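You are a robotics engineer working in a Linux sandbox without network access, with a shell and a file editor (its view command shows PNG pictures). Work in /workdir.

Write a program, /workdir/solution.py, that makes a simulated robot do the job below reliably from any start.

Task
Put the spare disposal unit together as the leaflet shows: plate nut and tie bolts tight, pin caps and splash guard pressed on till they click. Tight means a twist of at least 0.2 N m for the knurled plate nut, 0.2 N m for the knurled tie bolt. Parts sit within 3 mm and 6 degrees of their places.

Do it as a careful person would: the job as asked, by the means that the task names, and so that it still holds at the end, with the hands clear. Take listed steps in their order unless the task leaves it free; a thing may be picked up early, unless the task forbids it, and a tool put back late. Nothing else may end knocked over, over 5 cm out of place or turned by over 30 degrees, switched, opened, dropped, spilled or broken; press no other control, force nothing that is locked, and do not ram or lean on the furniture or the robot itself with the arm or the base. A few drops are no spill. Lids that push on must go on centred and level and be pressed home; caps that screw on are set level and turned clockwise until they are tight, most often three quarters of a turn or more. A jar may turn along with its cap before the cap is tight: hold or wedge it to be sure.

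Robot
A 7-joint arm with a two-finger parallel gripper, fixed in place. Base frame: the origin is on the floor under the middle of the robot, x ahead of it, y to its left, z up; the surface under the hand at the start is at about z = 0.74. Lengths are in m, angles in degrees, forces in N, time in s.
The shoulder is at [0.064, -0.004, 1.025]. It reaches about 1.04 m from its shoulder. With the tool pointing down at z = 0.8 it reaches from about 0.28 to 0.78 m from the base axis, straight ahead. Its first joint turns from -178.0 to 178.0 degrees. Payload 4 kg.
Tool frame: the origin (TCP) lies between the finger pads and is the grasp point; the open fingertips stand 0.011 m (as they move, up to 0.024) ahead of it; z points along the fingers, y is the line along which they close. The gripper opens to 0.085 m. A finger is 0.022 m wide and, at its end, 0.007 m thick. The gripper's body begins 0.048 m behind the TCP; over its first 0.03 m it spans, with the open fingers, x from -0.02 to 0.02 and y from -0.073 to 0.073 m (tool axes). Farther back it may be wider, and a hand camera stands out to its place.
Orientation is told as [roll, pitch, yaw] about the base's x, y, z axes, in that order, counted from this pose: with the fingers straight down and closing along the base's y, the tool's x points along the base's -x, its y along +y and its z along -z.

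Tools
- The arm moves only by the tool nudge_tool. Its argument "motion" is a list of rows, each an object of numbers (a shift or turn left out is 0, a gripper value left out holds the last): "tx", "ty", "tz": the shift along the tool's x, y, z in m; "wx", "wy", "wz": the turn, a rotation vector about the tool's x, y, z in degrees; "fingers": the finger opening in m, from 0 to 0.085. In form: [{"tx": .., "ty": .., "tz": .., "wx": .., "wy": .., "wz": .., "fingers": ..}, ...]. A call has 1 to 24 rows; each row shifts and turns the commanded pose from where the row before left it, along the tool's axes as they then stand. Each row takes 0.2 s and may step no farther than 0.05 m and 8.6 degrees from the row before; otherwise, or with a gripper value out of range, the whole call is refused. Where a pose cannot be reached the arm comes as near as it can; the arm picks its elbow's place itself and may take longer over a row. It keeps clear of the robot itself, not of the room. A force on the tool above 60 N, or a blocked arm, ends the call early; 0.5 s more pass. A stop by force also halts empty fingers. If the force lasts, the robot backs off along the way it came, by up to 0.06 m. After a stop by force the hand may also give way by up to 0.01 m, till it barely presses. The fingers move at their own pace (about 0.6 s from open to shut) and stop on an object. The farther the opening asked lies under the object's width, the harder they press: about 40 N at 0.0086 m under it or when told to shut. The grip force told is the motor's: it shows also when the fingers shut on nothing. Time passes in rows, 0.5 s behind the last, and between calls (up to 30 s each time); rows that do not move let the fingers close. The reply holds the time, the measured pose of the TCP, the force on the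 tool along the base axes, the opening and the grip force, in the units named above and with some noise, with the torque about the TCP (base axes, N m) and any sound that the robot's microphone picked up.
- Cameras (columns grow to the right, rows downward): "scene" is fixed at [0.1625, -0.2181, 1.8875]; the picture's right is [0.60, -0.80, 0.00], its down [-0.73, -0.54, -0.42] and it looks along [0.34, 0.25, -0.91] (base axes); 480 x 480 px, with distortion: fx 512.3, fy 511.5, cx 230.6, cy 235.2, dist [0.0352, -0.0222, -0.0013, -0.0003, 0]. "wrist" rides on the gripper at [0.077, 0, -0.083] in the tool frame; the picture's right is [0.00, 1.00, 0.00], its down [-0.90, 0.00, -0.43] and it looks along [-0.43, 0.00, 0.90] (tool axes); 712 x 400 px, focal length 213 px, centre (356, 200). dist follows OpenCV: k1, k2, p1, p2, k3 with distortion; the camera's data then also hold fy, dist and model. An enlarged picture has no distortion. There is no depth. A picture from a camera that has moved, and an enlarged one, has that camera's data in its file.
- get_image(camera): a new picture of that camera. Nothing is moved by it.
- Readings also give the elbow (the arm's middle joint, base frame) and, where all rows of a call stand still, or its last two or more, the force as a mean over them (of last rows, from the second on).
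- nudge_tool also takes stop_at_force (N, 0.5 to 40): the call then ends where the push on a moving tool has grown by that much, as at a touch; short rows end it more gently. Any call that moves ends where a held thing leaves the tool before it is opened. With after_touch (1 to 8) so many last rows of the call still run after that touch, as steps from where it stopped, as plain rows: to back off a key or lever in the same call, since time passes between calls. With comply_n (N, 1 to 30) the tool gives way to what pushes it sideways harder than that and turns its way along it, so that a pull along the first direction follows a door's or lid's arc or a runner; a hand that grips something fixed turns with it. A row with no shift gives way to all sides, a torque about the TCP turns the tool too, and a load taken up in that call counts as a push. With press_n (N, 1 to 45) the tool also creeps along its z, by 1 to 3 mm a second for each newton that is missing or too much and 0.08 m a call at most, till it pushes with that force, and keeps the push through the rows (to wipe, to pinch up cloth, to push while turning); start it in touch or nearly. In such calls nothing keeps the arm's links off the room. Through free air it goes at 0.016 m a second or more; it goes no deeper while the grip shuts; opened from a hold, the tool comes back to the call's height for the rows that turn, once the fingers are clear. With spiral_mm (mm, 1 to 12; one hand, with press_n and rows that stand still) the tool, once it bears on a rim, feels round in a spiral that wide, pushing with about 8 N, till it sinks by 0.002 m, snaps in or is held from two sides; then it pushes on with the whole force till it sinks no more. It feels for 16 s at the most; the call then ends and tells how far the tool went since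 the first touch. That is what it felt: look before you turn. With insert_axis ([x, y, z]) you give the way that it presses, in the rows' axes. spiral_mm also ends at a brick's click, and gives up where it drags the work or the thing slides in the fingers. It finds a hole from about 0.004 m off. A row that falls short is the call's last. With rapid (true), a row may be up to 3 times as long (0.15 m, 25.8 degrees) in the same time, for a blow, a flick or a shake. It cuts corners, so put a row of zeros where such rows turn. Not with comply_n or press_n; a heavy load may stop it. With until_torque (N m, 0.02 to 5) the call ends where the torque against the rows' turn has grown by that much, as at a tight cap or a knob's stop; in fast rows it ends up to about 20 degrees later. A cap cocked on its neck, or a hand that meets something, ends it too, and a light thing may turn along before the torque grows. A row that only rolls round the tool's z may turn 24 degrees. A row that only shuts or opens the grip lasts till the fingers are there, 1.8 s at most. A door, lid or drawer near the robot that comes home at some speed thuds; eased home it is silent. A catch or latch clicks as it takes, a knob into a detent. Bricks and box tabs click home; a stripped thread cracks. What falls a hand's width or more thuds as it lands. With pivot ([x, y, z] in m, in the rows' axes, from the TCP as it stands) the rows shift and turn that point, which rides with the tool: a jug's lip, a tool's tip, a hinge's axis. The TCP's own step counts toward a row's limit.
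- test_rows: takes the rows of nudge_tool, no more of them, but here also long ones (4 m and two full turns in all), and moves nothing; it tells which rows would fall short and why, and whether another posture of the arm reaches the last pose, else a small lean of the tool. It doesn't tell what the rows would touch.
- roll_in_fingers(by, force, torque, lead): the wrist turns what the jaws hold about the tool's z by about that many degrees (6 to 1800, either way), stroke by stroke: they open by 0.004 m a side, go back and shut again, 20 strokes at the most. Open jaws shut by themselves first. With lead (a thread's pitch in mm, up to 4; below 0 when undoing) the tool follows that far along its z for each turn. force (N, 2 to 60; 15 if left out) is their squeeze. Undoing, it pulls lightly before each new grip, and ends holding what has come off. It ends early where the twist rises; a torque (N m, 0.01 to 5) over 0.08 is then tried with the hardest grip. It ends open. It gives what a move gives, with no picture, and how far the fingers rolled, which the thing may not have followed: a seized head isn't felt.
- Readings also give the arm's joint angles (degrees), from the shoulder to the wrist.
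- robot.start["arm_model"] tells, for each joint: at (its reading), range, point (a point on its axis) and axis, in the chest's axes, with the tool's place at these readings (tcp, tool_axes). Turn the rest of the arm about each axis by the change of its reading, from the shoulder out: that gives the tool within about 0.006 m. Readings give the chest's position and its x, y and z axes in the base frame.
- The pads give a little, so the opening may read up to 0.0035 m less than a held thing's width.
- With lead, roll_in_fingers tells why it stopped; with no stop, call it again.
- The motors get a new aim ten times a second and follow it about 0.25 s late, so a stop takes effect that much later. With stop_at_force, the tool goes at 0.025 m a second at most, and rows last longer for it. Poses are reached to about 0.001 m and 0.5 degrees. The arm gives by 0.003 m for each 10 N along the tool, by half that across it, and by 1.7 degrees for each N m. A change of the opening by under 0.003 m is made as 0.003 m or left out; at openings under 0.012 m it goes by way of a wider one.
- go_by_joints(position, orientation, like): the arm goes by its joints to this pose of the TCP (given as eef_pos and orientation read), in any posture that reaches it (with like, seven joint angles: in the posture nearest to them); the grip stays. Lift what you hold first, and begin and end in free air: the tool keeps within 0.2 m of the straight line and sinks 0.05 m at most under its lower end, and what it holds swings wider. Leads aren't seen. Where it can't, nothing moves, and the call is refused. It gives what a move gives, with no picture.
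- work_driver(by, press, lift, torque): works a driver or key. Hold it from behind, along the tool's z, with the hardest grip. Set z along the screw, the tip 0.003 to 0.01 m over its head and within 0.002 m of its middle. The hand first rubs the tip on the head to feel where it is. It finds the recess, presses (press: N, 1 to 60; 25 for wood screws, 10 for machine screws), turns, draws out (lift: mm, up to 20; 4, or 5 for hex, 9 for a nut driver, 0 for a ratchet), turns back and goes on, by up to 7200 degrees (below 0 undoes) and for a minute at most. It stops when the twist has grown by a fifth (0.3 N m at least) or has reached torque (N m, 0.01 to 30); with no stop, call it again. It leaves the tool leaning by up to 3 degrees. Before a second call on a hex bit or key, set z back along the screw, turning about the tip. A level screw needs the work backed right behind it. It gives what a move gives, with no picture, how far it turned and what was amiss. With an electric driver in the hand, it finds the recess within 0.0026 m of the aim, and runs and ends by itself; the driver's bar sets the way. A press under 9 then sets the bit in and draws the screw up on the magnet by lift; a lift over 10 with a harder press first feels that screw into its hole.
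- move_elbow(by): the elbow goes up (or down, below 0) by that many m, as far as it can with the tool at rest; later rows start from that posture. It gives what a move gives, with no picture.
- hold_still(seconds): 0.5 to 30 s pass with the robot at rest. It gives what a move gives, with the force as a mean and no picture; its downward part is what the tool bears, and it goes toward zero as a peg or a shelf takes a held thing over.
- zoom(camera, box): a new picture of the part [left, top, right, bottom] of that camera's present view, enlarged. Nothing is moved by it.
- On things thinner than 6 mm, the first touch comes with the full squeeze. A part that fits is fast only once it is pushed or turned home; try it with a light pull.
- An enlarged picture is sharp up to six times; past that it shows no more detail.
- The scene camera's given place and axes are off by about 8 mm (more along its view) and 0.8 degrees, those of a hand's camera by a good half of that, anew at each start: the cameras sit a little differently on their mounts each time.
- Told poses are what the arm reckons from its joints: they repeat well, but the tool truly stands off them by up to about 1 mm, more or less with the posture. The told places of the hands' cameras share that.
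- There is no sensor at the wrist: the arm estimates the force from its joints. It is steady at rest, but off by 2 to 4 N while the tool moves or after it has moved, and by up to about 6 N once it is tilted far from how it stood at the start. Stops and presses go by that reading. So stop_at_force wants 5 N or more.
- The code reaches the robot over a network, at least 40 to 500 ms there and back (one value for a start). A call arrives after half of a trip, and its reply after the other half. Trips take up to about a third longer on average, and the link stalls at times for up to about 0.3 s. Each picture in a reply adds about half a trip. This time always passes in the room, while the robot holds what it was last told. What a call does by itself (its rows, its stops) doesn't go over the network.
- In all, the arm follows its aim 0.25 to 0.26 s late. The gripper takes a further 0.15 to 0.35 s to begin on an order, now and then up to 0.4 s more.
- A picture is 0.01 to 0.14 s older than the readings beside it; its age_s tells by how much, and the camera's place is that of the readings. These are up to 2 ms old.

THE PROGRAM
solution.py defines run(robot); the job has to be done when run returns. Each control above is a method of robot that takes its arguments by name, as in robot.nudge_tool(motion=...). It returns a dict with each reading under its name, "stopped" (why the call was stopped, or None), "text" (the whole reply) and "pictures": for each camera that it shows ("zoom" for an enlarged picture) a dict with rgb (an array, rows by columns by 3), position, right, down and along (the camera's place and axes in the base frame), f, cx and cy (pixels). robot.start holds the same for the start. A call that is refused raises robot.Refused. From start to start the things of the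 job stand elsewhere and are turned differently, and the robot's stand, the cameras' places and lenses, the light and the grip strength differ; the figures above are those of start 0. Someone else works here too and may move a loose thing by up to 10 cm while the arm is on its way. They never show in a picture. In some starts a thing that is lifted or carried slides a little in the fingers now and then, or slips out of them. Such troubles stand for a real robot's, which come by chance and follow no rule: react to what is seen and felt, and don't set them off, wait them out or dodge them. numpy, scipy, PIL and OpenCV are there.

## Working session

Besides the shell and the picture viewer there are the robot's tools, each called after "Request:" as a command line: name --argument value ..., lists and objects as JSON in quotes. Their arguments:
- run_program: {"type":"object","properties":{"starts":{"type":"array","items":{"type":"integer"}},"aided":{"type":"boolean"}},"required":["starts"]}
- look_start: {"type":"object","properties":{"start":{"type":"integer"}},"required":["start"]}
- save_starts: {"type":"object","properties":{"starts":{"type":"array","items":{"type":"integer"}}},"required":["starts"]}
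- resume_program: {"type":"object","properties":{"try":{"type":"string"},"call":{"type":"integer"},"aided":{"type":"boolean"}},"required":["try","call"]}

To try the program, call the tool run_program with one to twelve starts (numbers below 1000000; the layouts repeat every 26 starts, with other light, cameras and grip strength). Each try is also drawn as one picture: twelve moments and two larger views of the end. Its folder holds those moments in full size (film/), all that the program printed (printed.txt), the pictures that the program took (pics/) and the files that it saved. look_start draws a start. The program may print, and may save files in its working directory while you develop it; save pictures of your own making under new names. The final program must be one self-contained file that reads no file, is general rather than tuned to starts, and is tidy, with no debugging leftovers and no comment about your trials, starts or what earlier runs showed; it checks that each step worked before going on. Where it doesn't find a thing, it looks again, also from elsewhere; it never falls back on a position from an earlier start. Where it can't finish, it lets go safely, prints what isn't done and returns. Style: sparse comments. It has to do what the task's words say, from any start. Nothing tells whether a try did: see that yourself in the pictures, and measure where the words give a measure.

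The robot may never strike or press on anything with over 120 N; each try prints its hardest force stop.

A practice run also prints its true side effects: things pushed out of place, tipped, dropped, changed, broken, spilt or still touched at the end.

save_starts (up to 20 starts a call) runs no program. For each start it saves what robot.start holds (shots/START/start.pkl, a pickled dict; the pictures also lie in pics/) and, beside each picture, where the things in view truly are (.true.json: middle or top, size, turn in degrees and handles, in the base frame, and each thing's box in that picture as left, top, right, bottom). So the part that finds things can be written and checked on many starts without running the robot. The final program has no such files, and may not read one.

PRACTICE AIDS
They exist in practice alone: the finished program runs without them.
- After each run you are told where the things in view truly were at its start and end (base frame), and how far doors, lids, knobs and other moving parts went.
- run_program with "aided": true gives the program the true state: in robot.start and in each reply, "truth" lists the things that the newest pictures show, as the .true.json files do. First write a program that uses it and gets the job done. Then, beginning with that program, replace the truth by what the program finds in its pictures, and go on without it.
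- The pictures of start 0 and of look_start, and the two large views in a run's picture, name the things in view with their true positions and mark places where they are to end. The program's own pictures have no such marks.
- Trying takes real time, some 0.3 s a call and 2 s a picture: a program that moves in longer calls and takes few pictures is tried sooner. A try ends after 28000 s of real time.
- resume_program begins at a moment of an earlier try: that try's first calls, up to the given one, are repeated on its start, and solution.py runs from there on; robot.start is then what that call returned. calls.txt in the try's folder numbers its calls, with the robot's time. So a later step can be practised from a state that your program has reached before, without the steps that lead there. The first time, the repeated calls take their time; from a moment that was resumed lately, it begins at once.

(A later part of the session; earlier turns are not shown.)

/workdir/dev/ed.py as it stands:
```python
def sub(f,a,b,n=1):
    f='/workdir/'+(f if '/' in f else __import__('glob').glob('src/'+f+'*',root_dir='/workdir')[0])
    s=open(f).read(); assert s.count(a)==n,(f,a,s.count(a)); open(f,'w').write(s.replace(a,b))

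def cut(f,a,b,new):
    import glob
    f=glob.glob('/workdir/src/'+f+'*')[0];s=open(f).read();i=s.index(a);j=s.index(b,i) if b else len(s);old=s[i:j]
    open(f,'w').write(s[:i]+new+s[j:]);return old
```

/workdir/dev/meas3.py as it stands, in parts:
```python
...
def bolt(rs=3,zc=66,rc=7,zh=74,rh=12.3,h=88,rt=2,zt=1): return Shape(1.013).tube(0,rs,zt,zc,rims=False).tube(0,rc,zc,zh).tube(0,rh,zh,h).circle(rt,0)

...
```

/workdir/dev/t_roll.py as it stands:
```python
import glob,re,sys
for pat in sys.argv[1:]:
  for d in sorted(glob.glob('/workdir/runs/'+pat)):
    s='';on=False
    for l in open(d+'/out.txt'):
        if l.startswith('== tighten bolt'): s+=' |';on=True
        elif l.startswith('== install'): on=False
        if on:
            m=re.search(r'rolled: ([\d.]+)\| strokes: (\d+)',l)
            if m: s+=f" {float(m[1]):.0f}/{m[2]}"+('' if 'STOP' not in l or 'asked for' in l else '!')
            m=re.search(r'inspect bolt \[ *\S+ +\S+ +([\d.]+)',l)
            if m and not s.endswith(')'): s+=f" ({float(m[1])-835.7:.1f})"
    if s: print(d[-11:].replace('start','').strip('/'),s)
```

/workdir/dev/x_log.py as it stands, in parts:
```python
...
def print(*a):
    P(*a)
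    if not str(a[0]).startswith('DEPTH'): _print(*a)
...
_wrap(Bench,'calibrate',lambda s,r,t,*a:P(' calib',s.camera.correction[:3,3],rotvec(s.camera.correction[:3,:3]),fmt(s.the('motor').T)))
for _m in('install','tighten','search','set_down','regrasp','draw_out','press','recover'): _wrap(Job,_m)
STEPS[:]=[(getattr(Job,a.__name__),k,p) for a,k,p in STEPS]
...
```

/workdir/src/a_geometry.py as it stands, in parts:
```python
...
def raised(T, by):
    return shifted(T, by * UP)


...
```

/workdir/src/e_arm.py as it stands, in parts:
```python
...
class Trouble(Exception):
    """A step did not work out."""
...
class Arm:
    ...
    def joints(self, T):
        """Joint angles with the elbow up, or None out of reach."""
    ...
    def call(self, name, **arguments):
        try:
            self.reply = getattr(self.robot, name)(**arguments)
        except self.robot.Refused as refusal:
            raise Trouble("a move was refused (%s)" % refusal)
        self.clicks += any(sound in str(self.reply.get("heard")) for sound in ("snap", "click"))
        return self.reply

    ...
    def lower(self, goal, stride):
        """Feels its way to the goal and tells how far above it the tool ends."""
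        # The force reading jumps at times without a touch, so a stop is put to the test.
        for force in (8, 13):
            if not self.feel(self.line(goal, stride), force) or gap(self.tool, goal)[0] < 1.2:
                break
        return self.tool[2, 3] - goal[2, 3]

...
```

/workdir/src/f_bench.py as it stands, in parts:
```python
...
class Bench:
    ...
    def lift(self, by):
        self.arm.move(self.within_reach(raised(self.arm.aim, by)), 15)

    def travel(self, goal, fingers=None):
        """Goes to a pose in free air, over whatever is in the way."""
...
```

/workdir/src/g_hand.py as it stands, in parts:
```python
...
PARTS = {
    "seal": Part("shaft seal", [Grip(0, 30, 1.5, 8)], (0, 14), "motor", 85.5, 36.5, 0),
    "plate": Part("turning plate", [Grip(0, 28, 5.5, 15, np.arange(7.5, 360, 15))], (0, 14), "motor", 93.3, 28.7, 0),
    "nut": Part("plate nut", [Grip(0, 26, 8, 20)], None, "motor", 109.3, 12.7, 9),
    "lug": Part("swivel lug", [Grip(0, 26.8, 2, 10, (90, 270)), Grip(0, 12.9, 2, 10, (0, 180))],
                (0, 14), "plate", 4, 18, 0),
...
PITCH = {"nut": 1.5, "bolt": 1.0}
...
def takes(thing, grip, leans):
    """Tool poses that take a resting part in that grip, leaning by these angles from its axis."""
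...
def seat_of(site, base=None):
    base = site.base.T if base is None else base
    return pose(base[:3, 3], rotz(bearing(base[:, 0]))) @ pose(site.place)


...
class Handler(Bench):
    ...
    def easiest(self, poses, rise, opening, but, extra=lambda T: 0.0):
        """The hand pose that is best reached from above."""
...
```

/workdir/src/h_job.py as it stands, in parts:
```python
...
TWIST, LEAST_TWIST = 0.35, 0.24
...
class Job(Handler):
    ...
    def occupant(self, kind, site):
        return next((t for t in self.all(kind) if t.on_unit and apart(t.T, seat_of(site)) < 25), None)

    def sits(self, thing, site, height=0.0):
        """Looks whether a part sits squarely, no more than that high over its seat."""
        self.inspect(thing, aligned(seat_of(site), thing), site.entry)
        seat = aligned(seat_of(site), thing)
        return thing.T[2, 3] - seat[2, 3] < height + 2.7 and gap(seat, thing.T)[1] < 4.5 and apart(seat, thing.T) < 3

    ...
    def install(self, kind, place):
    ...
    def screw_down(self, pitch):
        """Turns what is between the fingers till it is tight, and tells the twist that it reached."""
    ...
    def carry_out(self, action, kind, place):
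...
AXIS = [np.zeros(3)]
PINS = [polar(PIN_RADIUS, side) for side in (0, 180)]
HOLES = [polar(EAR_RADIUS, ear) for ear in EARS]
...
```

```bash
cd /workdir; for r in 025 026 027 028 029 030 031; do echo == $r; grep -h "roll_in" runs/${r}_start21/out.txt | sed 's/-> .*j7=[-0-9]*//' | cut -c1-220; done
```

```text
== 025
   #82 t=221 roll_in_fingers {'by': 1800, 'torque': 0.35, 'lead': 1.0}  fingers rolled: 920.0| strokes: 6  
   #84 t=281 roll_in_fingers {'by': 1180.0, 'torque': 0.35, 'lead': 1.0}  fingers rolled: 720.0| strokes: 5  
   #86 t=326 roll_in_fingers {'by': 460.0, 'torque': 0.35, 'lead': 1.0}  fingers rolled: 460.0| strokes: 4  
== 026
   #364 t=914 roll_in_fingers {'by': 1800, 'torque': 0.35, 'lead': 1.0}  fingers rolled: 900.0| strokes: 6  
   #365 t=987 roll_in_fingers {'by': 1800, 'torque': 0.35, 'lead': 1.0}  fingers rolled: 900.0| strokes: 6  
   #366 t=1040 roll_in_fingers {'by': 1800, 'torque': 0.35, 'lead': 1.0}  fingers rolled: 482.0| strokes: 5| stopped: the twist at the wrist rose to the torque asked for STOP 
   #377 t=1120 roll_in_fingers {'by': 1800, 'torque': 0.35, 'lead': 1.0}  fingers rolled: 900.0| strokes: 6  
   #378 t=1198 roll_in_fingers {'by': 1800, 'torque': 0.35, 'lead': 1.0}  fingers rolled: 645.0| strokes: 8  
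   #379 t=1256 roll_in_fingers {'by': 1800, 'torque': 0.35, 'lead': 1.0}  fingers rolled: 400.0| strokes: 5| stopped: the twist at the wrist rose to the torque asked for STOP 
   #391 t=1341 roll_in_fingers {'by': 1800, 'torque': 0.35, 'lead': 1.0}  fingers rolled: 940.0| strokes: 6  
   #392 t=1401 roll_in_fingers {'by': 1800, 'torque': 0.35, 'lead': 1.0}  fingers rolled: 720.0| strokes: 5  
   #393 t=1454 roll_in_fingers {'by': 1800, 'torque': 0.35, 'lead': 1.0}  fingers rolled: 398.0| strokes: 5| stopped: the twist at the wrist rose to the torque asked for STOP 
== 027
   #82 t=219 roll_in_fingers {'by': 1800, 'torque': 0.35, 'lead': 1.0}  fingers rolled: 920.0| strokes: 6  
   #84 t=292 roll_in_fingers {'by': 1180.0, 'torque': 0.35, 'lead': 1.0}  fingers rolled: 900.0| strokes: 6  
   #86 t=323 roll_in_fingers {'by': 280.0, 'torque': 0.35, 'lead': 1.0}  fingers rolled: 280.0| strokes: 3  
   #88 t=337 roll_in_fingers {'by': 360, 'torque': 0.06, 'lead': 1.0}  fingers rolled: 42.0| strokes: 2| stopped: the twist at the wrist rose to the torque asked for STOP 
   #90 t=350 roll_in_fingers {'by': 360, 'torque': 0.1, 'lead': 1.0}  fingers rolled: 1.0| strokes: 2| stopped: the twist at the wrist rose to the torque asked for STOP 
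   #92 t=362 roll_in_fingers {'by': 360, 'torque': 0.15, 'lead': 1.0}  fingers rolled: 2.0| strokes: 2| stopped: the twist at the wrist rose to the torque asked for STOP 
   #94 t=375 roll_in_fingers {'by': 360, 'torque': 0.18, 'lead': 1.0}  fingers rolled: 2.0| strokes: 2| stopped: the twist at the wrist rose to the torque asked for STOP 
   #96 t=388 roll_in_fingers {'by': 360, 'torque': 0.2, 'lead': 1.0}  fingers rolled: 1.0| strokes: 2| stopped: the twist at the wrist rose to the torque asked for STOP 
   #98 t=400 roll_in_fingers {'by': 360, 'torque': 0.22, 'lead': 1.0}  fingers rolled: 2.0| strokes: 2| stopped: the twist at the wrist rose to the torque asked for STOP 
   #100 t=413 roll_in_fingers {'by': 360, 'torque': 0.25, 'lead': 1.0}  fingers rolled: 1.0| strokes: 2| stopped: the twist at the wrist rose to the torque asked for STOP 
   #102 t=426 roll_in_fingers {'by': 360, 'torque': 0.28, 'lead': 1.0}  fingers rolled: 1.0| strokes: 2| stopped: the twist at the wrist rose to the torque asked for STOP 
   #104 t=439 roll_in_fingers {'by': 360, 'torque': 0.3, 'lead': 1.0}  fingers rolled: 1.0| strokes: 2| stopped: the twist at the wrist rose to the torque asked for STOP 
   #106 t=453 roll_in_fingers {'by': 360, 'torque': 0.35, 'lead': 1.0}  fingers rolled: 12.0| strokes: 2| stopped: the twist at the wrist rose to the torque asked for STOP 
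   #108 t=466 roll_in_fingers {'by': 360, 'torque': 0.35, 'lead': 1.0}  fingers rolled: 1.0| strokes: 2| stopped: the twist at the wrist rose to the torque asked for STOP 
   #110 t=479 roll_in_fingers {'by': 360, 'torque': 0.4, 'lead': 1.0}  fingers rolled: 17.0| strokes: 2| stopped: the twist at the wrist rose to the torque asked for STOP 
   #112 t=518 roll_in_fingers {'by': 360, 'torque': 0.5, 'lead': 1.0}  fingers rolled: 360.0| strokes: 3  
   #114 t=554 roll_in_fingers {'by': 360, 'torque': 0.6, 'lead': 1.0}  fingers rolled: 360.0| strokes: 3  
   #116 t=590 roll_in_fingers {'by': 360, 'torque': 0.8, 'lead': 1.0}  fingers rolled: 360.0| strokes: 3  
== 028
   #361 t=915 roll_in_fingers {'by': 1800, 'torque': 0.8, 'lead': 1.0, 'force': 60}  fingers rolled: 900.0| strokes: 6  
   #363 t=980 roll_in_fingers {'by': 1200.0, 'torque': 0.8, 'lead': 1.0, 'force': 60}  fingers rolled: 720.0| strokes: 5  
   #365 t=1028 roll_in_fingers {'by': 480.0, 'torque': 0.8, 'lead': 1.0, 'force': 60}  fingers rolled: 480.0| strokes: 4  
   #367 t=1034 roll_in_fingers {'by': 30, 'torque': 0.8, 'lead': 1.0, 'force': 60}  fingers rolled: 30.0| strokes: 1  
   #369 t=1041 roll_in_fingers {'by': 30, 'torque': 0.8, 'lead': 1.0, 'force': 60}  fingers rolled: 30.0| strokes: 1  
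   #371 t=1054 roll_in_fingers {'by': 20, 'torque': 0.8, 'lead': 1.0, 'force': 60}  fingers rolled: 20.0| strokes: 1  
   #373 t=1060 roll_in_fingers {'by': 20, 'torque': 0.8, 'lead': 1.0, 'force': 60}  fingers rolled: 20.0| strokes: 1  
   #375 t=1074 roll_in_fingers {'by': 30, 'torque': 0.8, 'lead': 1.0, 'force': 60}  fingers rolled: 30.0| strokes: 1  
   #377 t=1081 roll_in_fingers {'by': 30, 'torque': 0.8, 'lead': 1.0, 'force': 60}  fingers rolled: 30.0| strokes: 1  
   #379 t=1095 roll_in_fingers {'by': 30, 'torque': 0.8, 'lead': 1.0, 'force': 60}  fingers rolled: 30.0| strokes: 1  
   #381 t=1102 roll_in_fingers {'by': 30, 'torque': 0.8, 'lead': 1.0, 'force': 60}  fingers rolled: 30.0| strokes: 1  
   #383 t=1118 roll_in_fingers {'by': 60, 'torque': 0.8, 'lead': 1.0, 'force': 60}  fingers rolled: 60.0| strokes: 1  
   #385 t=1135 roll_in_fingers {'by': 60, 'torque': 0.8, 'lead': 1.0, 'force': 60}  fingers rolled: 60.0| strokes: 1  
   #387 t=1154 roll_in_fingers {'by': 120, 'torque': 0.8, 'lead': 1.0, 'force': 60}  fingers rolled: 120.0| strokes: 2  
   #389 t=1187 roll_in_fingers {'by': 240, 'torque': 0.8, 'lead': 1.0, 'force': 60}  fingers rolled: 240.0| strokes: 3  
   #398 t=1268 roll_in_fingers {'by': 1800, 'torque': 0.8, 'lead': 1.0, 'force': 60}  fingers rolled: 900.0| strokes: 6  
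   #400 t=1342 roll_in_fingers {'by': 900.0, 'torque': 0.8, 'lead': 1.0, 'force': 60}  fingers rolled: 546.0| strokes: 6| stopped: it turns too hard, or the strokes slip, at about 0.51 N m STOP 
   #402 t=1365 roll_in_fingers {'by': 180, 'torque': 0.8, 'lead': 1.0, 'force': 60}  fingers rolled: 180.0| strokes: 3  
   #404 t=1375 roll_in_fingers {'by': 120, 'torque': 0.8, 'lead': 1.0, 'force': 60}  fingers rolled: 120.0| strokes: 2  
   #406 t=1391 roll_in_fingers {'by': 60, 'torque': 0.8, 'lead': 1.0, 'force': 60}  fingers rolled: 60.0| strokes: 2  
   #408 t=1407 roll_in_fingers {'by': 60, 'torque': 0.8, 'lead': 1.0, 'force': 60}  fingers rolled: 60.0| strokes: 2  
   #410 t=1423 roll_in_fingers {'by': 60, 'torque': 0.8, 'lead': 1.0, 'force': 60}  fingers rolled: 60.0| strokes: 2  
   #412 t=1444 roll_in_fingers {'by': 120, 'torque': 0.8, 'lead': 1.0, 'force': 60}  fingers rolled: 120.0| strokes: 2  
   #414 t=1480 roll_in_fingers {'by': 240, 'torque': 0.8, 'lead': 1.0, 'force': 60}  fingers rolled: 240.0| strokes: 3  
   #423 t=1562 roll_in_fingers {'by': 1800, 'torque': 0.8, 'lead': 1.0, 'force': 60}  fingers rolled: 940.0| strokes: 6  
   #425 t=1627 roll_in_fingers {'by': 860.0, 'torque': 0.8, 'lead': 1.0, 'force': 60}  fingers rolled: 720.0| strokes: 5  
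   #427 t=1655 roll_in_fingers {'by': 140.0, 'torque': 0.8, 'lead': 1.0, 'force': 60}  fingers rolled: 140.0| strokes: 3  
   #429 t=1679 roll_in_fingers {'by': 180, 'torque': 0.8, 'lead': 1.0, 'force': 60}  fingers rolled: 180.0| strokes: 2  
   #431 t=1701 roll_in_fingers {'by': 120, 'torque': 0.8, 'lead': 1.0, 'force': 60}  fingers rolled: 120.0| strokes: 2  
   #433 t=1719 roll_in_fingers {'by': 60, 'torque': 0.8, 'lead': 1.0, 'force': 60}  fingers rolled: 60.0| strokes: 2  
   #435 t=1735 roll_in_fingers {'by': 60, 'torque': 0.8, 'lead': 1.0, 'force': 60}  fingers rolled: 60.0| strokes: 2  
   #437 t=1751 roll_in_fingers {'by': 60, 'torque': 0.8, 'lead': 1.0, 'force': 60}  fingers rolled: 60.0| strokes: 2  
   #439 t=1771 roll_in_fingers {'by': 120, 'torque': 0.8, 'lead': 1.0, 'force': 60}  fingers rolled: 120.0| strokes: 2  
   #441 t=1808 roll_in_fingers {'by': 240, 'torque': 0.8, 'lead': 1.0, 'force': 60}  fingers rolled: 240.0| strokes: 3  
== 029
   #311 t=754 roll_in_fingers {'by': 120.0, 'torque': 0.8, 'lead': 1.0}  fingers rolled: 120.0| strokes: 2  
   #313 t=771 roll_in_fingers {'by': 120.0, 'torque': 0.8, 'lead': 1.0}  fingers rolled: 120.0| strokes: 2  
   #315 t=793 roll_in_fingers {'by': 120.0, 'torque': 0.8, 'lead': 1.0}  fingers rolled: 120.0| strokes: 2  
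   #317 t=854 roll_in_fingers {'by': 1740.0, 'torque': 0.8, 'lead': 1.0}  fingers rolled: 740.0| strokes: 5  
   #318 t=915 roll_in_fingers {'by': 1000.0, 'torque': 0.8, 'lead': 1.0}  fingers rolled: 720.0| strokes: 5  
   #319 t=945 roll_in_fingers {'by': 280.0, 'torque': 0.8, 'lead': 1.0}  fingers rolled: 280.0| strokes: 3  
   #321 t=952 roll_in_fingers {'by': 50.0, 'torque': 0.8, 'lead': 1.0, 'force': 60}  fingers rolled: 50.0| strokes: 1  
   #324 t=959 roll_in_fingers {'by': 20.0, 'torque': 0.8, 'lead': 1.0, 'force': 60}  fingers rolled: 20.0| strokes: 1  
   #327 t=973 roll_in_fingers {'by': 20.0, 'torque': 0.8, 'lead': 1.0, 'force': 60}  fingers rolled: 20.0| strokes: 1  
   #330 t=980 roll_in_fingers {'by': 30.0, 'torque': 0.8, 'lead': 1.0, 'force': 60}  fingers rolled: 30.0| strokes: 1  
   #333 t=994 roll_in_fingers {'by': -200.0, 'torque': 0.8, 'lead': -1.0}  fingers rolled: -200.0| strokes: 2  
== 030
== 031
   #63 t=178 roll_in_fingers {'by': 1800, 'torque': 0.35, 'lead': 1.5}  fingers rolled: 920.0| strokes: 6  
   #65 t=239 roll_in_fingers {'by': 1800, 'torque': 0.35, 'lead': 1.5}  fingers rolled: 720.0| strokes: 5  
   #67 t=294 roll_in_fingers {'by': 1800, 'torque': 0.35, 'lead': 1.5}  fingers rolled: 501.0| strokes: 5| stopped: the twist at the wrist rose to the torque asked for STOP 
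   #69 t=312 roll_in_fingers {'by': 120, 'torque': 0.8, 'lead': 1.5, 'force': 60}  fingers rolled: 120.0| strokes: 2  
   #157 t=540 roll_in_fingers {'by': 1800.0, 'torque': 0.8, 'lead': 1.0}  fingers rolled: 900.0| strokes: 6  
   #158 t=600 roll_in_fingers {'by': 1200.0, 'torque': 0.8, 'lead': 1.0}  fingers rolled: 720.0| strokes: 5  
   #159 t=644 roll_in_fingers {'by': 480.0, 'torque': 0.8, 'lead': 1.0}  fingers rolled: 480.0| strokes: 4  
   #160 t=651 roll_in_fingers {'by': 50.0, 'torque': 0.8, 'lead': 1.0, 'force': 60}  fingers rolled: 50.0| strokes: 1  
   #163 t=657 roll_in_fingers {'by': 20.0, 'torque': 0.8, 'lead': 1.0, 'force': 60}  fingers rolled: 20.0| strokes: 1  
   #166 t=673 roll_in_fingers {'by': 30.0, 'torque': 0.8, 'lead': 1.0, 'force': 60}  fingers rolled: 30.0| strokes: 1  
   #169 t=689 roll_in_fingers {'by': 40.0, 'torque': 0.8, 'lead': 1.0, 'force': 60}  fingers rolled: 40.0| strokes: 2  
   #172 t=696 roll_in_fingers {'by': 40.0, 'torque': 0.8, 'lead': 1.0, 'force': 60}  fingers rolled: 40.0| strokes: 1  
   #175 t=710 roll_in_fingers {'by': 40.0, 'torque': 0.8, 'lead': 1.0, 'force': 60}  fingers rolled: 40.0| strokes: 1  
   #178 t=726 roll_in_fingers {'by': 40.0, 'torque': 0.8, 'lead': 1.0, 'force': 60}  fingers rolled: 40.0| strokes: 1  
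   #181 t=742 roll_in_fingers {'by': 40.0, 'torque': 0.8, 'lead': 1.0, 'force': 60}  fingers rolled: 40.0| strokes: 2  
   #184 t=760 roll_in_fingers {'by': 60.0, 'torque': 0.8, 'lead': 1.0, 'force': 60}  fingers rolled: 60.0| strokes: 2  
   #187 t=777 roll_in_fingers {'by': 60.0, 'torque': 0.8, 'lead': 1.0, 'force': 60}  fingers rolled: 60.0| strokes: 2  
   #190 t=798 roll_in_fingers {'by': 120.0, 'torque': 0.8, 'lead': 1.0, 'force': 60}  fingers rolled: 120.0| strokes: 2  
```

```bash
cd /workdir/dev; python t_roll.py '023_*'; cat /workdir/runs/024_start21/printed.txt | cut -c1-260
```

```text
023_20  | 920/6 900/6 457/5 (0.2) | 910/6 647/7 267/5 (1.3) | 940/6 720/5 439/7 111/5 (0.6) | 381/5 (0.7) | 187/6 (1.1)
023_21  | 900/6 720/5 662/6 (0.0) | 900/6 720/5 378/6 (1.5) | 940/6 720/5 393/5 (-0.2) | 1/2 (-0.3) | 70/3 (1.0)
023_22  | 900/6 900/6 500/5 (0.3) | 900/6 374/8 (3.2) | 17/2 (1.6) | 940/6 354/6 (3.6) | 71/3 (3.3) | 23/2 (2.2) | 2/2 (0.6) | 408/5 (1.3)
023_23  | 910/6 900/6 508/5 (0.6) | 920/6 350/8! 337/4 (0.2) | 940/6 720/5 203/7! 218/6 (0.2) | 190/4 (-0.2) | 353/5 (1.0)
023_24  | 910/6 900/6 450/5 (0.9) | 900/6 596/6 375/8 237/7 (1.1) | 940/6 720/5 476/5 (0.7) | 1/2 (1.0) | 11/2 (0.2)
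023_79  | 930/6 900/6 443/5 (0.3) | 910/6 596/6 421/9 (-0.4) | 950/6 720/5 392/5! 130/4 (0.2) | 371/7 (-0.3) | 202/5 (0.0)
023_84  | 900/6 900/6 482/5 (-0.0) | 900/6 603/8 471/8 (1.4) | 940/6 720/5 424/6 (0.9) | 237/7 (0.6) | 47/2 (-0.5)
023_85  | 900/6 900/6 476/5 (0.8) | 900/6 399/6 680/5 181/4 (0.3) | 940/6 720/5 429/5 (0.8) | 475/7 276/7 (0.6) | 542/8 (1.1)
023_96  | 900/6 890/6 512/5 (0.4) | 870/6 362/8 (1.9) | 910/6 372/7 (2.9) | 38/2 (2.3) | 1/2 (-0.2) | 171/4 (1.1)
023_97  | 920/6 720/5 656/6 (0.9) | 900/6 422/7 359/9 117/4 (0.8) | 930/6 720/5 448/6 284/7 (-0.2) | 380/8 (0.9) | 143/4 (0.7)
[(615, 170, 886, 39.0), (495, 100, 886, 148.0), (615, 31, 886, 159.0), (0, [0.851, 0.937])]
900.0 None
900.0 None
240.0 None
[(615, 170, 886, 39.0), (495, 100, 886, 148.0), (615, 31, 880, -82.0), (0, [0.851, 0.937])]
900.0 None
720.0 None
420.0 None
[(615, 170, 880, 160.0), (495, 100, 886, 148.0), (615, 31, 880, -81.0), (0, [0.851, 0.937])]
940.0 None
720.0 None
380.0 None
[(614, 170, 880, 160.0), (495, 99, 880, -91.0), (615, 32, 880, -81.0), (0, [0.851, 0.937])]
-3 11 9 0 -21 -5 0 4 8 -1 -2 -5 | 5 0 -2 12 35 30 23 1 15 10 29 9 | 28 17 31 17 23 36 9 38 28 21 15 18 |
[(614, 170, 880, 160.0), (495, 100, 880, -91.0), (615, 32, 880, 100.0), (0, [0.851, 0.937])]
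9 4 -7 7 -2 10 1 21 -1 27 21 27 | 32 35 33 16 38 18 27 16 31 29 21 30 | 2 20 16 16 19 16 25 35 13 5 25 7 |
[(614, 170, 880, 14.0), (495, 100, 880, -91.0), (615, 32, 880, 99.0), (0, [0.851, 0.937])]
1 -4 -6 -16 -13 -3 0 -1 0 -5 1 8 | 19 27 12 34 25 20 17 15 29 20 40 21 | 12 26 18 35 3 18 26 31 18 50 |
[(614, 170, 880, 14.0), (495, 100, 880, 117.0), (615, 31, 880, 99.0), (0, [0.851, 0.937])]
24 9 43 36 19 30 35 29 23 30 22 41 | 36 17 33 13 31 39 30 44 9 47 |
[(614, 170, 880, 14.0), (495, 100, 880, 117.0), (615, 31, 880, 98.0), (0, [0.851, 0.937])]
33 29 31 48 |
[(614, 170, 880, 12.0), (495, 100, 880, 117.0), (615, 31, 880, 98.0), (0, [0.851, 0.937])]
26 42 29 17 30 39 32 33 32 28 1 21 | 35 21 31 9 27 21 32 21 19 20 1 37 | 24 11 35 13 30 2 36 0 20 19 21 26 |
[(615, 170, 880, 12.0), (495, 100, 880, 109.0), (615, 31, 880, 98.0), (0, [0.851, 0.937])]
```

```bash
cd /workdir/dev; cat ed.py; cat > /tmp/e.py <<'EOF'
from ed import sub,cut
sub('h_','TWIST, LEAST_TWIST = 0.35, 0.24\n','THREAD_TURNS = 6\nHARD_TWIST, TWISTS, LEAST_TWIST = 0.45, (0.35, 0.35, 0.28, 0.28), 0.25\n')
cut('h_','    def screw_down(self, pitch):','    def carry_out(','''    def reach_head(self, kind, place):
        """Puts the open fingers round the knurled head of a nut or a bolt."""
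        arm, grip, site = self.arm, PARTS[kind].grips[0], self.site(kind, place)
        if not self.occupant(kind, site):
            self.install(kind, place)
        thing, seat = self.occupant(kind, site), seat_of(site)
        thing.T = raised(seat, thing.T[2, 3] - seat[2, 3])
        goal = self.easiest(takes(thing, grip, [0]), 18, grip.width + 12, thing, lambda T: abs(arm.joints(T)[6]) / 100)
        self.travel(raised(goal, 18), grip.width + 10)
        arm.lower(goal, 5)
        return thing, site

    def turn_head(self, kind, by, twist):
        """Tells how far the fingers rolled, and the twist that stopped them, if any."""
        reply = self.arm.call("roll_in_fingers", by=by, torque=twist, lead=PITCH[kind])
        self.arm.aim, stopped = self.arm.tool, reply["stopped"] or ""
        if "torque asked for" not in stopped:
            twist = max(map(float, re.findall(r"([\\d.]+) N m", stopped)), default=0.0)
        return reply.get("fingers rolled", 0.0), twist

    def leave_head(self, thing, site):
        self.arm.grip(PARTS[thing.kind].grips[0].width + 12)
        self.lift(35)
        if not self.sits(thing, site):
            # Where the thread has not taken, the part is put in anew.
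            thing.on_unit = thing.fast or thing.T[2, 3] - seat_of(site)[2, 3] < site.release - 1
            raise Trouble("it did not screw down")

    def screw_in(self, kind, place):
        """Turns a part till just short of its seat; bolts that all stand so draw the hopper down level."""
        thing, site = self.reach_head(kind, place)
        turns = (thing.T[2, 3] - seat_of(site)[2, 3]) / PITCH[kind]
        left = 360 * (THREAD_TURNS if turns > 0.7 * THREAD_TURNS else turns - 1) - 12
        while left > 6:
            rolled, twist = self.turn_head(kind, min(left, 1800), TWISTS[0])
            left = 0 if twist or rolled < 6 else left - rolled
        self.leave_head(thing, site)

    def tighten(self, kind, place):
        thing, site = self.reach_head(kind, place)
        self.turn_head(kind, 180, HARD_TWIST)
        tight = any(self.turn_head(kind, 540, twist)[1] >= LEAST_TWIST for twist in TWISTS)
        thing.fast = thing.fast or tight
        self.leave_head(thing, site)
        if not tight:
            raise Trouble("it did not come tight")

''')
cut('h_','LEAFLET = [','STEPS = ','''LEAFLET = [
    (Job.install, "seal", AXIS),
    (Job.install, "plate", AXIS),
    (Job.install, "nut", AXIS), (Job.screw_in, "nut", AXIS), (Job.tighten, "nut", AXIS),
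    (Job.install, "lug", PINS),
    (Job.install, "cap", PINS),
    (Job.install, "ring", AXIS),
    (Job.install, "gasket", AXIS),
    (Job.install, "hopper", AXIS),
    (Job.install, "bolt", HOLES), (Job.screw_in, "bolt", HOLES), (Job.tighten, "bolt", HOLES + HOLES[:2]),
    (Job.install, "mount", AXIS),
    (Job.install, "guard", AXIS),
]
''')
sub('h_','''        undone = dict.fromkeys("%s the %s" % (action.__name__, PARTS[kind].name) for action, kind, _ in left)
        print("Stopped, as %s. Not done: %s." % (trouble, ", ".join(undone)))''','''        undone = dict.fromkeys("%s the %s" % (action.__name__, PARTS[kind].name) for action, kind, _ in left)
        print("Stopped, as %s. Not done: %s." % (trouble, ", ".join(undone).replace("_", " ")))''')
EOF
PYTHONPATH=. python /tmp/e.py; sed -n 68,135p ../src/h_job.py; sed -i "s/for _m in('install','tighten',/for _m in('install','screw_in','tighten',/" x_log.py
```

```text
def sub(f,a,b,n=1):
    f='/workdir/'+(f if '/' in f else __import__('glob').glob('src/'+f+'*',root_dir='/workdir')[0])
    s=open(f).read(); assert s.count(a)==n,(f,a,s.count(a)); open(f,'w').write(s.replace(a,b))

def cut(f,a,b,new):
    import glob
    f=glob.glob('/workdir/src/'+f+'*')[0];s=open(f).read();i=s.index(a);j=s.index(b,i) if b else len(s);old=s[i:j]
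    open(f,'w').write(s[:i]+new+s[j:]);return old
        return self.sits(thing, site, site.release if thing.kind in PITCH else 0) and thing.kind not in CLICKING

    def install(self, kind, place):
        part, site = PARTS[kind], self.site(kind, place)
        thing = self.occupant(kind, site) or self.put_on(self.loose(kind, seat_of(site)), site)
        forces = [32, 38, 40] if kind in CLICKING else [10, 15] if part.push else []
        while not self.installed(thing, site):
            if not forces or apart(thing.T, seat_of(site)) > 4:
                thing.on_unit = False
                raise Trouble("it does not sit in its place")
            self.press(thing, aligned(seat_of(site), thing), forces.pop(0))

    def reach_head(self, kind, place):
        """Puts the open fingers round the knurled head of a nut or a bolt."""
        arm, grip, site = self.arm, PARTS[kind].grips[0], self.site(kind, place)
        if not self.occupant(kind, site):
            self.install(kind, place)
        thing, seat = self.occupant(kind, site), seat_of(site)
        thing.T = raised(seat, thing.T[2, 3] - seat[2, 3])
        goal = self.easiest(takes(thing, grip, [0]), 18, grip.width + 12, thing, lambda T: abs(arm.joints(T)[6]) / 100)
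        self.travel(raised(goal, 18), grip.width + 10)
        arm.lower(goal, 5)
        return thing, site

    def turn_head(self, kind, by, twist):
        """Tells how far the fingers rolled, and the twist that stopped them, if any."""
        reply = self.arm.call("roll_in_fingers", by=by, torque=twist, lead=PITCH[kind])
        self.arm.aim, stopped = self.arm.tool, reply["stopped"] or ""
        if "torque asked for" not in stopped:
            twist = max(map(float, re.findall(r"([\d.]+) N m", stopped)), default=0.0)
        return reply.get("fingers rolled", 0.0), twist

    def leave_head(self, thing, site):
        self.arm.grip(PARTS[thing.kind].grips[0].width + 12)
        self.lift(35)
        if not self.sits(thing, site):
            # Where the thread has not taken, the part is put in anew.
            thing.on_unit = thing.fast or thing.T[2, 3] - seat_of(site)[2, 3] < site.release - 1
            raise Trouble("it did not screw down")

    def screw_in(self, kind, place):
        """Turns a part till just short of its seat; bolts that all stand so draw the hopper down level."""
        thing, site = self.reach_head(kind, place)
        turns = (thing.T[2, 3] - seat_of(site)[2, 3]) / PITCH[kind]
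        left = 360 * (THREAD_TURNS if turns > 0.7 * THREAD_TURNS else turns - 1) - 12
        while left > 6:
            rolled, twist = self.turn_head(kind, min(left, 1800), TWISTS[0])
            left = 0 if twist or rolled < 6 else left - rolled
        self.leave_head(thing, site)

    def tighten(self, kind, place):
        thing, site = self.reach_head(kind, place)
        self.turn_head(kind, 180, HARD_TWIST)
        tight = any(self.turn_head(kind, 540, twist)[1] >= LEAST_TWIST for twist in TWISTS)
        thing.fast = thing.fast or tight
        self.leave_head(thing, site)
        if not tight:
            raise Trouble("it did not come tight")

    def carry_out(self, action, kind, place):
        for attempt in range(TRIES):
            try:
                if attempt:
                    self.recover()
                return action(self, kind, place)
            except Trouble as trouble:
                self.mishaps.append(self.arm.tool)
                if attempt == TRIES - 1 or isinstance(trouble, Hopeless):
```

```bash
cd /workdir/dev; cat lib.py sheet.py t_surv.py; ls ../runs/023_start25/ | grep -v '^f[0-9]' | head -20; ls ../runs/023_start25/pics | head -30; grep -v "^   #\|^ fit\|sure" ../runs/023_start25/out.txt | cut -c1-330 | head -20
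```

```text
import glob,json,sys,pickle,os
for _f in sorted(glob.glob('/workdir/src/*.py')): exec(compile(open(_f).read(),_f,'exec'))
np.set_printoptions(precision=2,suppress=True,linewidth=170)
def loadpic(f):
    p=json.load(open(f[:-4]+'.json'));p['rgb']=cv2.imread(f)[...,::-1].copy();return p
def draw(v,items,scale=1):
    im=cv2.resize(v.rgb,None,fx=scale,fy=scale,interpolation=cv2.INTER_CUBIC)
    for sh,T in items:
        P,uv,n=v.outline(sh,T)
        if not len(P): continue
        d,w=v.match(uv,n,3)
        for p,ok in zip(uv,(abs(d)<1.5)&(w>.4)):
            cv2.circle(im,tuple(int(x) for x in np.round(((p+.5)*scale-.5)*8)),9,(0,255,0) if ok else (255,0,255),-1,cv2.LINE_AA,3)
    return im
def sheet(ims,cols,out='/tmp/a.png',scale=1):
    h=max(i.shape[0] for i in ims);w=max(i.shape[1] for i in ims)
    M=np.zeros((h*((len(ims)+cols-1)//cols),w*cols,3),np.uint8)
    for k,i in enumerate(ims): M[k//cols*h:k//cols*h+i.shape[0],k%cols*w:k%cols*w+i.shape[1]]=i
    if scale!=1: M=cv2.resize(M,None,fx=scale,fy=scale,interpolation=cv2.INTER_AREA)
    cv2.imwrite(out,M[...,::-1])
def loadfits(run):
    out=[]
    for d in sorted(glob.glob('/workdir/runs/'+run)):
        if os.path.exists(d+'/fits.pkl'):
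            for f in pickle.load(open(d+'/fits.pkl','rb')): f['run']=d.split('/')[-1];out.append(f)
    return out
def fitview(f):
    C=f['camera']
    rgb=cv2.imdecode(f['png'],1) if 'png' in f else cv2.imread(f"/workdir/runs/{f['run']}/pics/{f['n']-f.get('off',0):03d}_zoom.png")[...,::-1].copy()
    return View(dict(rgb=rgb,f=f['f'],cx=f['centre'][0]+.5,cy=f['centre'][1]+.5,position=C[:3,3]/1000,right=C[:3,0],down=C[:3,1],along=C[:3,2]),tool=f['tool'],
      screens=[(finger_shape(f['opening']),T,.6) if k=='fingers' else (SHAPES[k],T,.4) for k,T in f['screens']])
class FakeRobot:
    class Refused(Exception): pass
    def __init__(s,run): s.start=pickle.load(open(f'/workdir/runs/{run}/start.pkl','rb'))
def loadjob(run,k=None):
    fs=sorted(glob.glob(f'/workdir/runs/{run}/state*.pkl'),key=lambda f:int(f.split('state')[-1][:-4]))
    S=pickle.load(open(fs[-1] if k is None else fs[k] if k<25 else f'/workdir/runs/{run}/state{k}.pkl','rb'));job=Job(FakeRobot(run))
    job.arm.aim=S['aim'];job.__dict__.update(S['rest']);job.camera.correction=S['X'];job.camera.offsets=S['off']
    for t in S['things']:
        x=Thing(t['kind'],t['T']);x.__dict__.update(t,shape=x.shape);job.things.append(x)
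    return job
def loaddrops(pat='017*'):
    out=[]
    for f in sorted(glob.glob(f'/workdir/runs/{pat}/drops.pkl')):
        for e in pickle.load(open(f,'rb')): e['run']=f.split('/')[-2][9:];e['c']=1000*np.array(e['truth']['centre']);out.append(e)
    return out
def dropview(p):
    v=fitview(dict(p,screens=[('fingers',p['tool'])]+p['screens']));return v
from lib import *
ims=[];scale=float(os.environ.get('S',.7))
for a in sys.argv[1:]:
    if '_' in a: r=a;continue
    fs=sorted(glob.glob(f'/workdir/runs/{r}/f{int(a):03d}_*.jpg')) or glob.glob(f'/workdir/runs/{r}/pics/{int(a):03d}_*.png')
    ims.append(cv2.imread(fs[0])[...,::-1])
sheet(ims,3,scale=scale)
from lib import *
def views(run,job,n=7):
    V=[]
    for f in sorted(glob.glob(f'/workdir/runs/{run}/pics/0*_zoom.png'))[:n]:
        p=loadpic(f);p['position']=np.array(p['position'])+np.median(job.camera.offsets,axis=0)
        v=View(p,job.camera.correction);v.screens=[(finger_shape(85),v.told@inv(MOUNT),.6)];V.append(v)
    return V
def one(run):
    job=loadjob(run,0);V=views(run,job);tr=[t for f in loadfits(run) for t in f['truth']]+pickle.load(open(f'/workdir/runs/{run}/start.pkl','rb'))['truth']
    old=job.things;job.things=[t for t in old if t.kind in('motor','leaflet','gasket','rack')];out=[]
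    for k in job.missing():
        C=np.array([t['centre'] for t in tr if (PARTS[k].name if k in PARTS else k) in t['name']])*1000
        ok=lambda T:np.linalg.norm(C-Thing(k,T).middle,axis=1).min()<(30 if k=='hopper' else 8)
        F=sorted([f for v in V for f in detect(job.screen(v),k)],key=lambda f:-f[0]);good=[];bad=[0]
        for s,T in F:
            if job.plausible(Thing(k,T)):
                if ok(T): good.append(s);job.things.append(Thing(k,T))
                else: bad.append(s)
        out.append((k,(good+[0,0,0])[COUNTS.get(k,1)-1],max(bad)))
    return out
if __name__=='__main__':
    from multiprocessing import Pool
    cv2.setNumThreads(1)
    runs=[d.split('/')[-1] for d in sorted(glob.glob('/workdir/runs/'+sys.argv[1]))];print(*[r[9:] for r in runs])
    for col in zip(*Pool(2).map(one,runs)): print(col[0][0],*[f'{g:.2f}/{b:.2f}' for _,g,b in col])
calls.txt
film
film.png
fits.pkl
out.txt
pics
printed.txt
solution.py
start.pkl
000_scene.json
000_scene.png
000_wrist.json
000_wrist.png
004_zoom.json
004_zoom.png
008_zoom.json
008_zoom.png
012_zoom.json
012_zoom.png
015_zoom.json
015_zoom.png
019_zoom.json
019_zoom.png
022_zoom.json
022_zoom.png
026_zoom.json
026_zoom.png
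031_zoom.json
031_zoom.png
035_zoom.json
035_zoom.png
039_zoom.json
039_zoom.png
043_zoom.json
043_zoom.png
048_zoom.json
048_zoom.png
052_zoom.json
052_zoom.png
 stock 14.5s motor[633  -7 802] missing ['hopper', 'block', 'guard', 'gasket', 'ring', 'mount', 'plate', 'bolt', 'nut', 'seal', 'cap', 'lug']
 calib [-1.49 -3.43  1.82] [-0.18 -0.27 -0.04] [625.02   0.07 740.  ] tilt 0.0 yaw -90.2
 stock 5.7s gasket[687 343 755] rack[687 343 746] missing ['hopper', 'block', 'guard', 'ring', 'mount', 'plate', 'bolt', 'nut', 'seal', 'cap', 'lug']
 stock 217.7s leaflet[881 289 870] hopper[ 702 -216  783] block[ 480 -200  760] guard[ 737 -370  748] ring[483 338 758] mount[ 531 -419  744] plate[511 177 751] bolt[ 515 -351  748] bolt[ 562 -150  748] nut[678 163 750] seal[420 -85 744] cap[447 -12 746] cap[406 325 746] lug[453  36 745] lug[473 415 745] missing ['bolt']
 stock 17.0s missing ['bolt']
 stock 15.3s missing ['bolt']
== search bolt (call 78, real 389)
 TROUBLE in search it was not found
Stopped, as it was not found. Not done: install the shaft seal, install the turning plate, install the plate nut, tighten the plate nut, install the swivel lug, install the pin cap, install the slotted ring, install the gasket, install the hopper, install the tie bolt, tighten the tie bolt, install the mounting ring, install the
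END real 607.1781232357025 cpu 182.853141815
```

```bash
cd /workdir/dev; S=0.75 PYTHONPATH=.:$PYTHONPATH python sheet.py 023_start25 4 8 48 52 90 93 128 132 183
```

```text
(no output)
```

View /tmp/a.png

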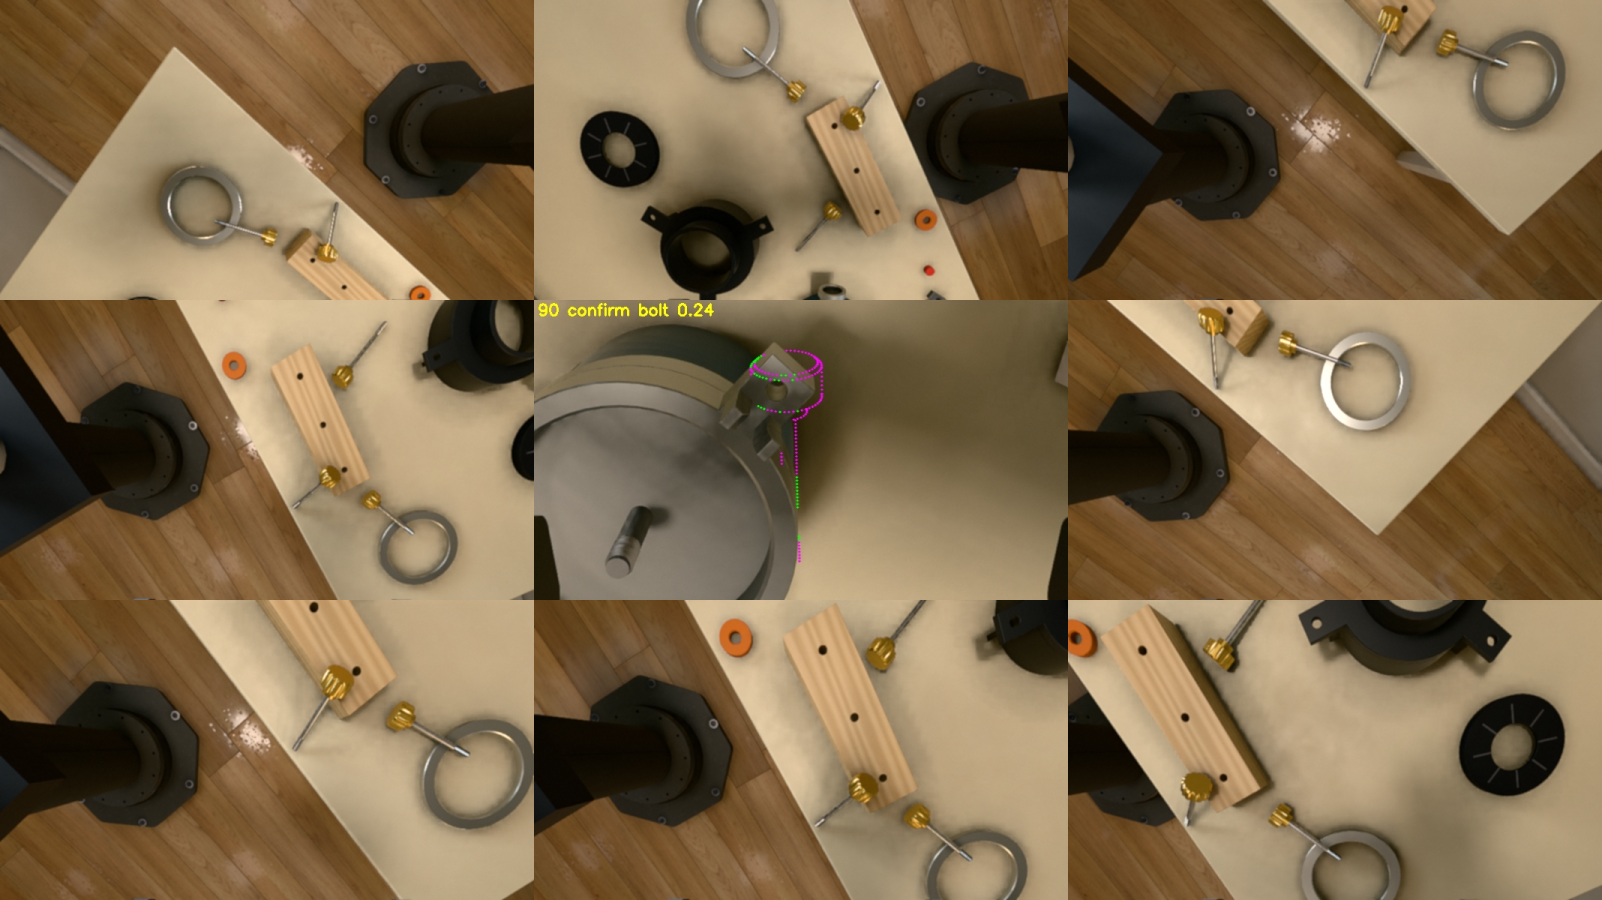

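```bash
cd /workdir/dev; cat drops.py; cat ov.sh; for r in 018 019 020 021 023; do for d in ../runs/${r}_*; do echo "$(basename $d) $(grep -c 'slipped out' $d/out.txt) $(grep -o 'TROUBLE in install.*' $d/out.txt | sed 's/TROUBLE in install //' | sort | uniq -c | tr -s ' ' | tr '\n' ';') $(tail -1 $d/printed.txt | cut -c1-40)"; done; done
```

```text
import glob,re,sys,numpy as np
for f in sorted(glob.glob('/workdir/runs/'+sys.argv[1]+'/out.txt')):
    L=open(f).read().split('\n');kind='';last=np.zeros(3)
    for i,l in enumerate(L):
        m=re.match(r' fit#\d+ confirm (\w+) \[(.*?)\]',l)
        if m: kind=m[1];last=np.array(m[2].split(),float)
        if 'left the tool' in l and l.startswith('   #'):
            p=np.array(re.search(r'-> \[(.*?)\]',l)[1].split(),float)
            nxt=next((x for x in L[i:] if re.match(r' fit#\d+ (confirm|inspect) '+kind,x)),'')
            m=re.match(r' fit#(\d+) (\w+) \w+ \[(.*?)\] tilt (\S+).*ag=(\S+) n=\d+ ?(.*)',nxt)
            q=np.array(m[3].split(),float) if m else None
            print(f.split('/')[-2],l.split()[0],kind,'go' if 'go_by' in l else 'rows','tcp z',round(p[2]),'way',round(np.linalg.norm((p-last)[:2])),*(['moved',round(np.linalg.norm((q-last)[:2])),'z',round(q[2]),'tilt',m[4],'ag',m[5],m[6]] if m else ['NOT FOUND']))
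#!/bin/sh
# ov.sh RUNPREFIX : troubles of each run
for d in /workdir/runs/$1*; do echo ">> $(basename $d)"; awk '/^== (install|tighten)/{k=$2" "$3} /^   #/{n=$1} /TROUBLE/{if(n!=m){sub(/ TROUBLE in [a-z_]+ /,"");sub(/a move fell short .stopped in row [0-9]+: /,"");print n,k,":",substr($0,1,50)};m=n} /^== (press|regrasp)/{print n,$2,$3} /^END|^The disposal|^Stopped/{print substr($0,1,60)}' $d/out.txt | uniq -f1 | head -${2:-14}; done
018_start0 0  The disposal unit is put together.
018_start12 0  2 a move fell short (stopped in row 5: the held thing left the tool; the commanded pose is now the measured one); The disposal unit is put together.
018_start18 0  1 a move fell short (stopped in row 4: the held thing left the tool; the commanded pose is now the measured one); 10 a move fell short (stopped in row 5: the held thing left the tool; the commanded pose is now the measured one); 1 it is not where it was; 1 it lies otherwise than it seemed; 1 it lies where the hand cannot take it; 2 the fingers did not close on it; 2 the hand has no room there; Stopped, as a move fell short (stopped i
018_start19 0  8 it lies where the hand cannot take it; 3 the fingers met something; Stopped, as it lies where the hand canno
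019_start19 0  
020_start1 0  1 it is not where it was; The disposal unit is put together.
020_start10 0  The disposal unit is put together.
020_start11 0  The disposal unit is put together.
020_start13 0  1 it lies otherwise than it seemed; The disposal unit is put together.
020_start3 0  1 a move fell short (stopped in row 4: the held thing left the tool; the commanded pose is now the measured one); 1 a move fell short (stopped in row 5: the held thing left the tool; the commanded pose is now the measured one); 1 it had to be moved first; 1 it is not where it was; 1 it was not found; Stopped, as it was not found. Not done: 
020_start4 0  The disposal unit is put together.
020_start44 0  The disposal unit is put together.
020_start45 0  6 it is not where it was; 1 it was not found; Stopped, as it was not found. Not done: 
020_start5 0  The disposal unit is put together.
020_start6 0  11 it lies where the hand cannot take it; 6 the fingers did not close on it; Stopped, as it lies where the hand canno
020_start7 0  The disposal unit is put together.
020_start8 0  1 a move fell short (stopped in row 4: the held thing left the tool; the commanded pose is now the measured one); 1 a move fell short (stopped in row 5: the held thing left the tool; the commanded pose is now the measured one); 1 it is not where it was; 1 it was not found; Stopped, as it was not found. Not done: 
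021_start14 0  1 a move fell short (stopped in row 4: the arm was blocked; the commanded pose is now the measured one); 2 a move fell short (stopped in row 4: the held thing left the tool; the commanded pose is now the measured one); 4 it is not where it was; 1 it lies otherwise than it seemed; Stopped, as a move fell short (stopped i
021_start15 0  1 a move fell short (stopped in row 4: the held thing left the tool; the commanded pose is now the measured one); 1 the hand has no room there; The disposal unit is put together.
021_start16 0  1 it does not go into its place; The disposal unit is put together.
021_start17 0  1 a move fell short (the held thing left the tool; the commanded pose is now the measured one); The disposal unit is put together.
021_start26 0  1 a move fell short (stopped in row 2: the held thing left the tool; the commanded pose is now the measured one); 1 a move fell short (stopped in row 3: the held thing left the tool; the commanded pose is now the measured one); 2 a move fell short (stopped in row 4: the held thing left the tool; the commanded pose is now the measured one); 1 it was not found; Stopped, as it was not found. Not done: 
021_start28 0  1 it does not go into its place; 1 the hand has no room there; The disposal unit is put together.
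021_start29 0  3 a move fell short (stopped in row 4: the held thing left the tool; the commanded pose is now the measured one); 1 a move fell short (stopped in row 8: the held thing left the tool; the commanded pose is now the measured one); 1 it does not sit well in the fingers; 1 it had to be moved first; 1 the hand has no room there; The disposal unit is put together.
021_start32 0  1 it had to be moved first; 1 it is not where it was; The disposal unit is put together.
021_start34 0  1 the fingers did not close on it; The disposal unit is put together.
021_start35 0  1 a move fell short (stopped in row 4: the held thing left the tool; the commanded pose is now the measured one); 1 it does not sit well in the fingers; 1 it is not where it was; The disposal unit is put together.
021_start64 0  1 it does not go into its place; 1 the fingers did not close on it; The disposal unit is put together.
021_start71 0  1 the hand has no room there; The disposal unit is put together.
023_start20 0  1 a move fell short (stopped in row 3: the held thing left the tool; the commanded pose is now the measured one); 1 a move fell short (stopped in row 6: the held thing left the tool; the commanded pose is now the measured one); 1 it lies otherwise than it seemed; 1 the fingers did not close on it; The disposal unit is put together.
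023_start21 0  The disposal unit is put together.
023_start22 0  1 it lies otherwise than it seemed; The disposal unit is put together.
023_start23 0  1 it had to be moved first; 1 it is not where it was; The disposal unit is put together.
023_start24 0  1 a move fell short (stopped in row 4: the held thing left the tool; the commanded pose is now the measured one); The disposal unit is put together.
023_start25 0  Stopped, as it was not found. Not done: 
023_start79 1  1 a move fell short (stopped in row 10: the held thing left the tool; the commanded pose is now the measured one); 1 it slipped out of the fingers; 1 the hand has no room there; The disposal unit is put together.
023_start84 0  1 it had to be moved first; The disposal unit is put together.
023_start85 0  The disposal unit is put together.
023_start92 0  1 a move fell short (stopped in row 3: the held thing left the tool; the commanded pose is now the measured one); 1 a move fell short (stopped in row 4: the held thing left the tool; the commanded pose is now the measured one); 1 it does not go into its place; 2 it had to be moved first; 4 it is not where it was; 1 it lies otherwise than it seemed; Stopped, as a move fell short (stopped i
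023_start96 0  2 the hand has no room there; The disposal unit is put together.
023_start97 0  The disposal unit is put together.
```

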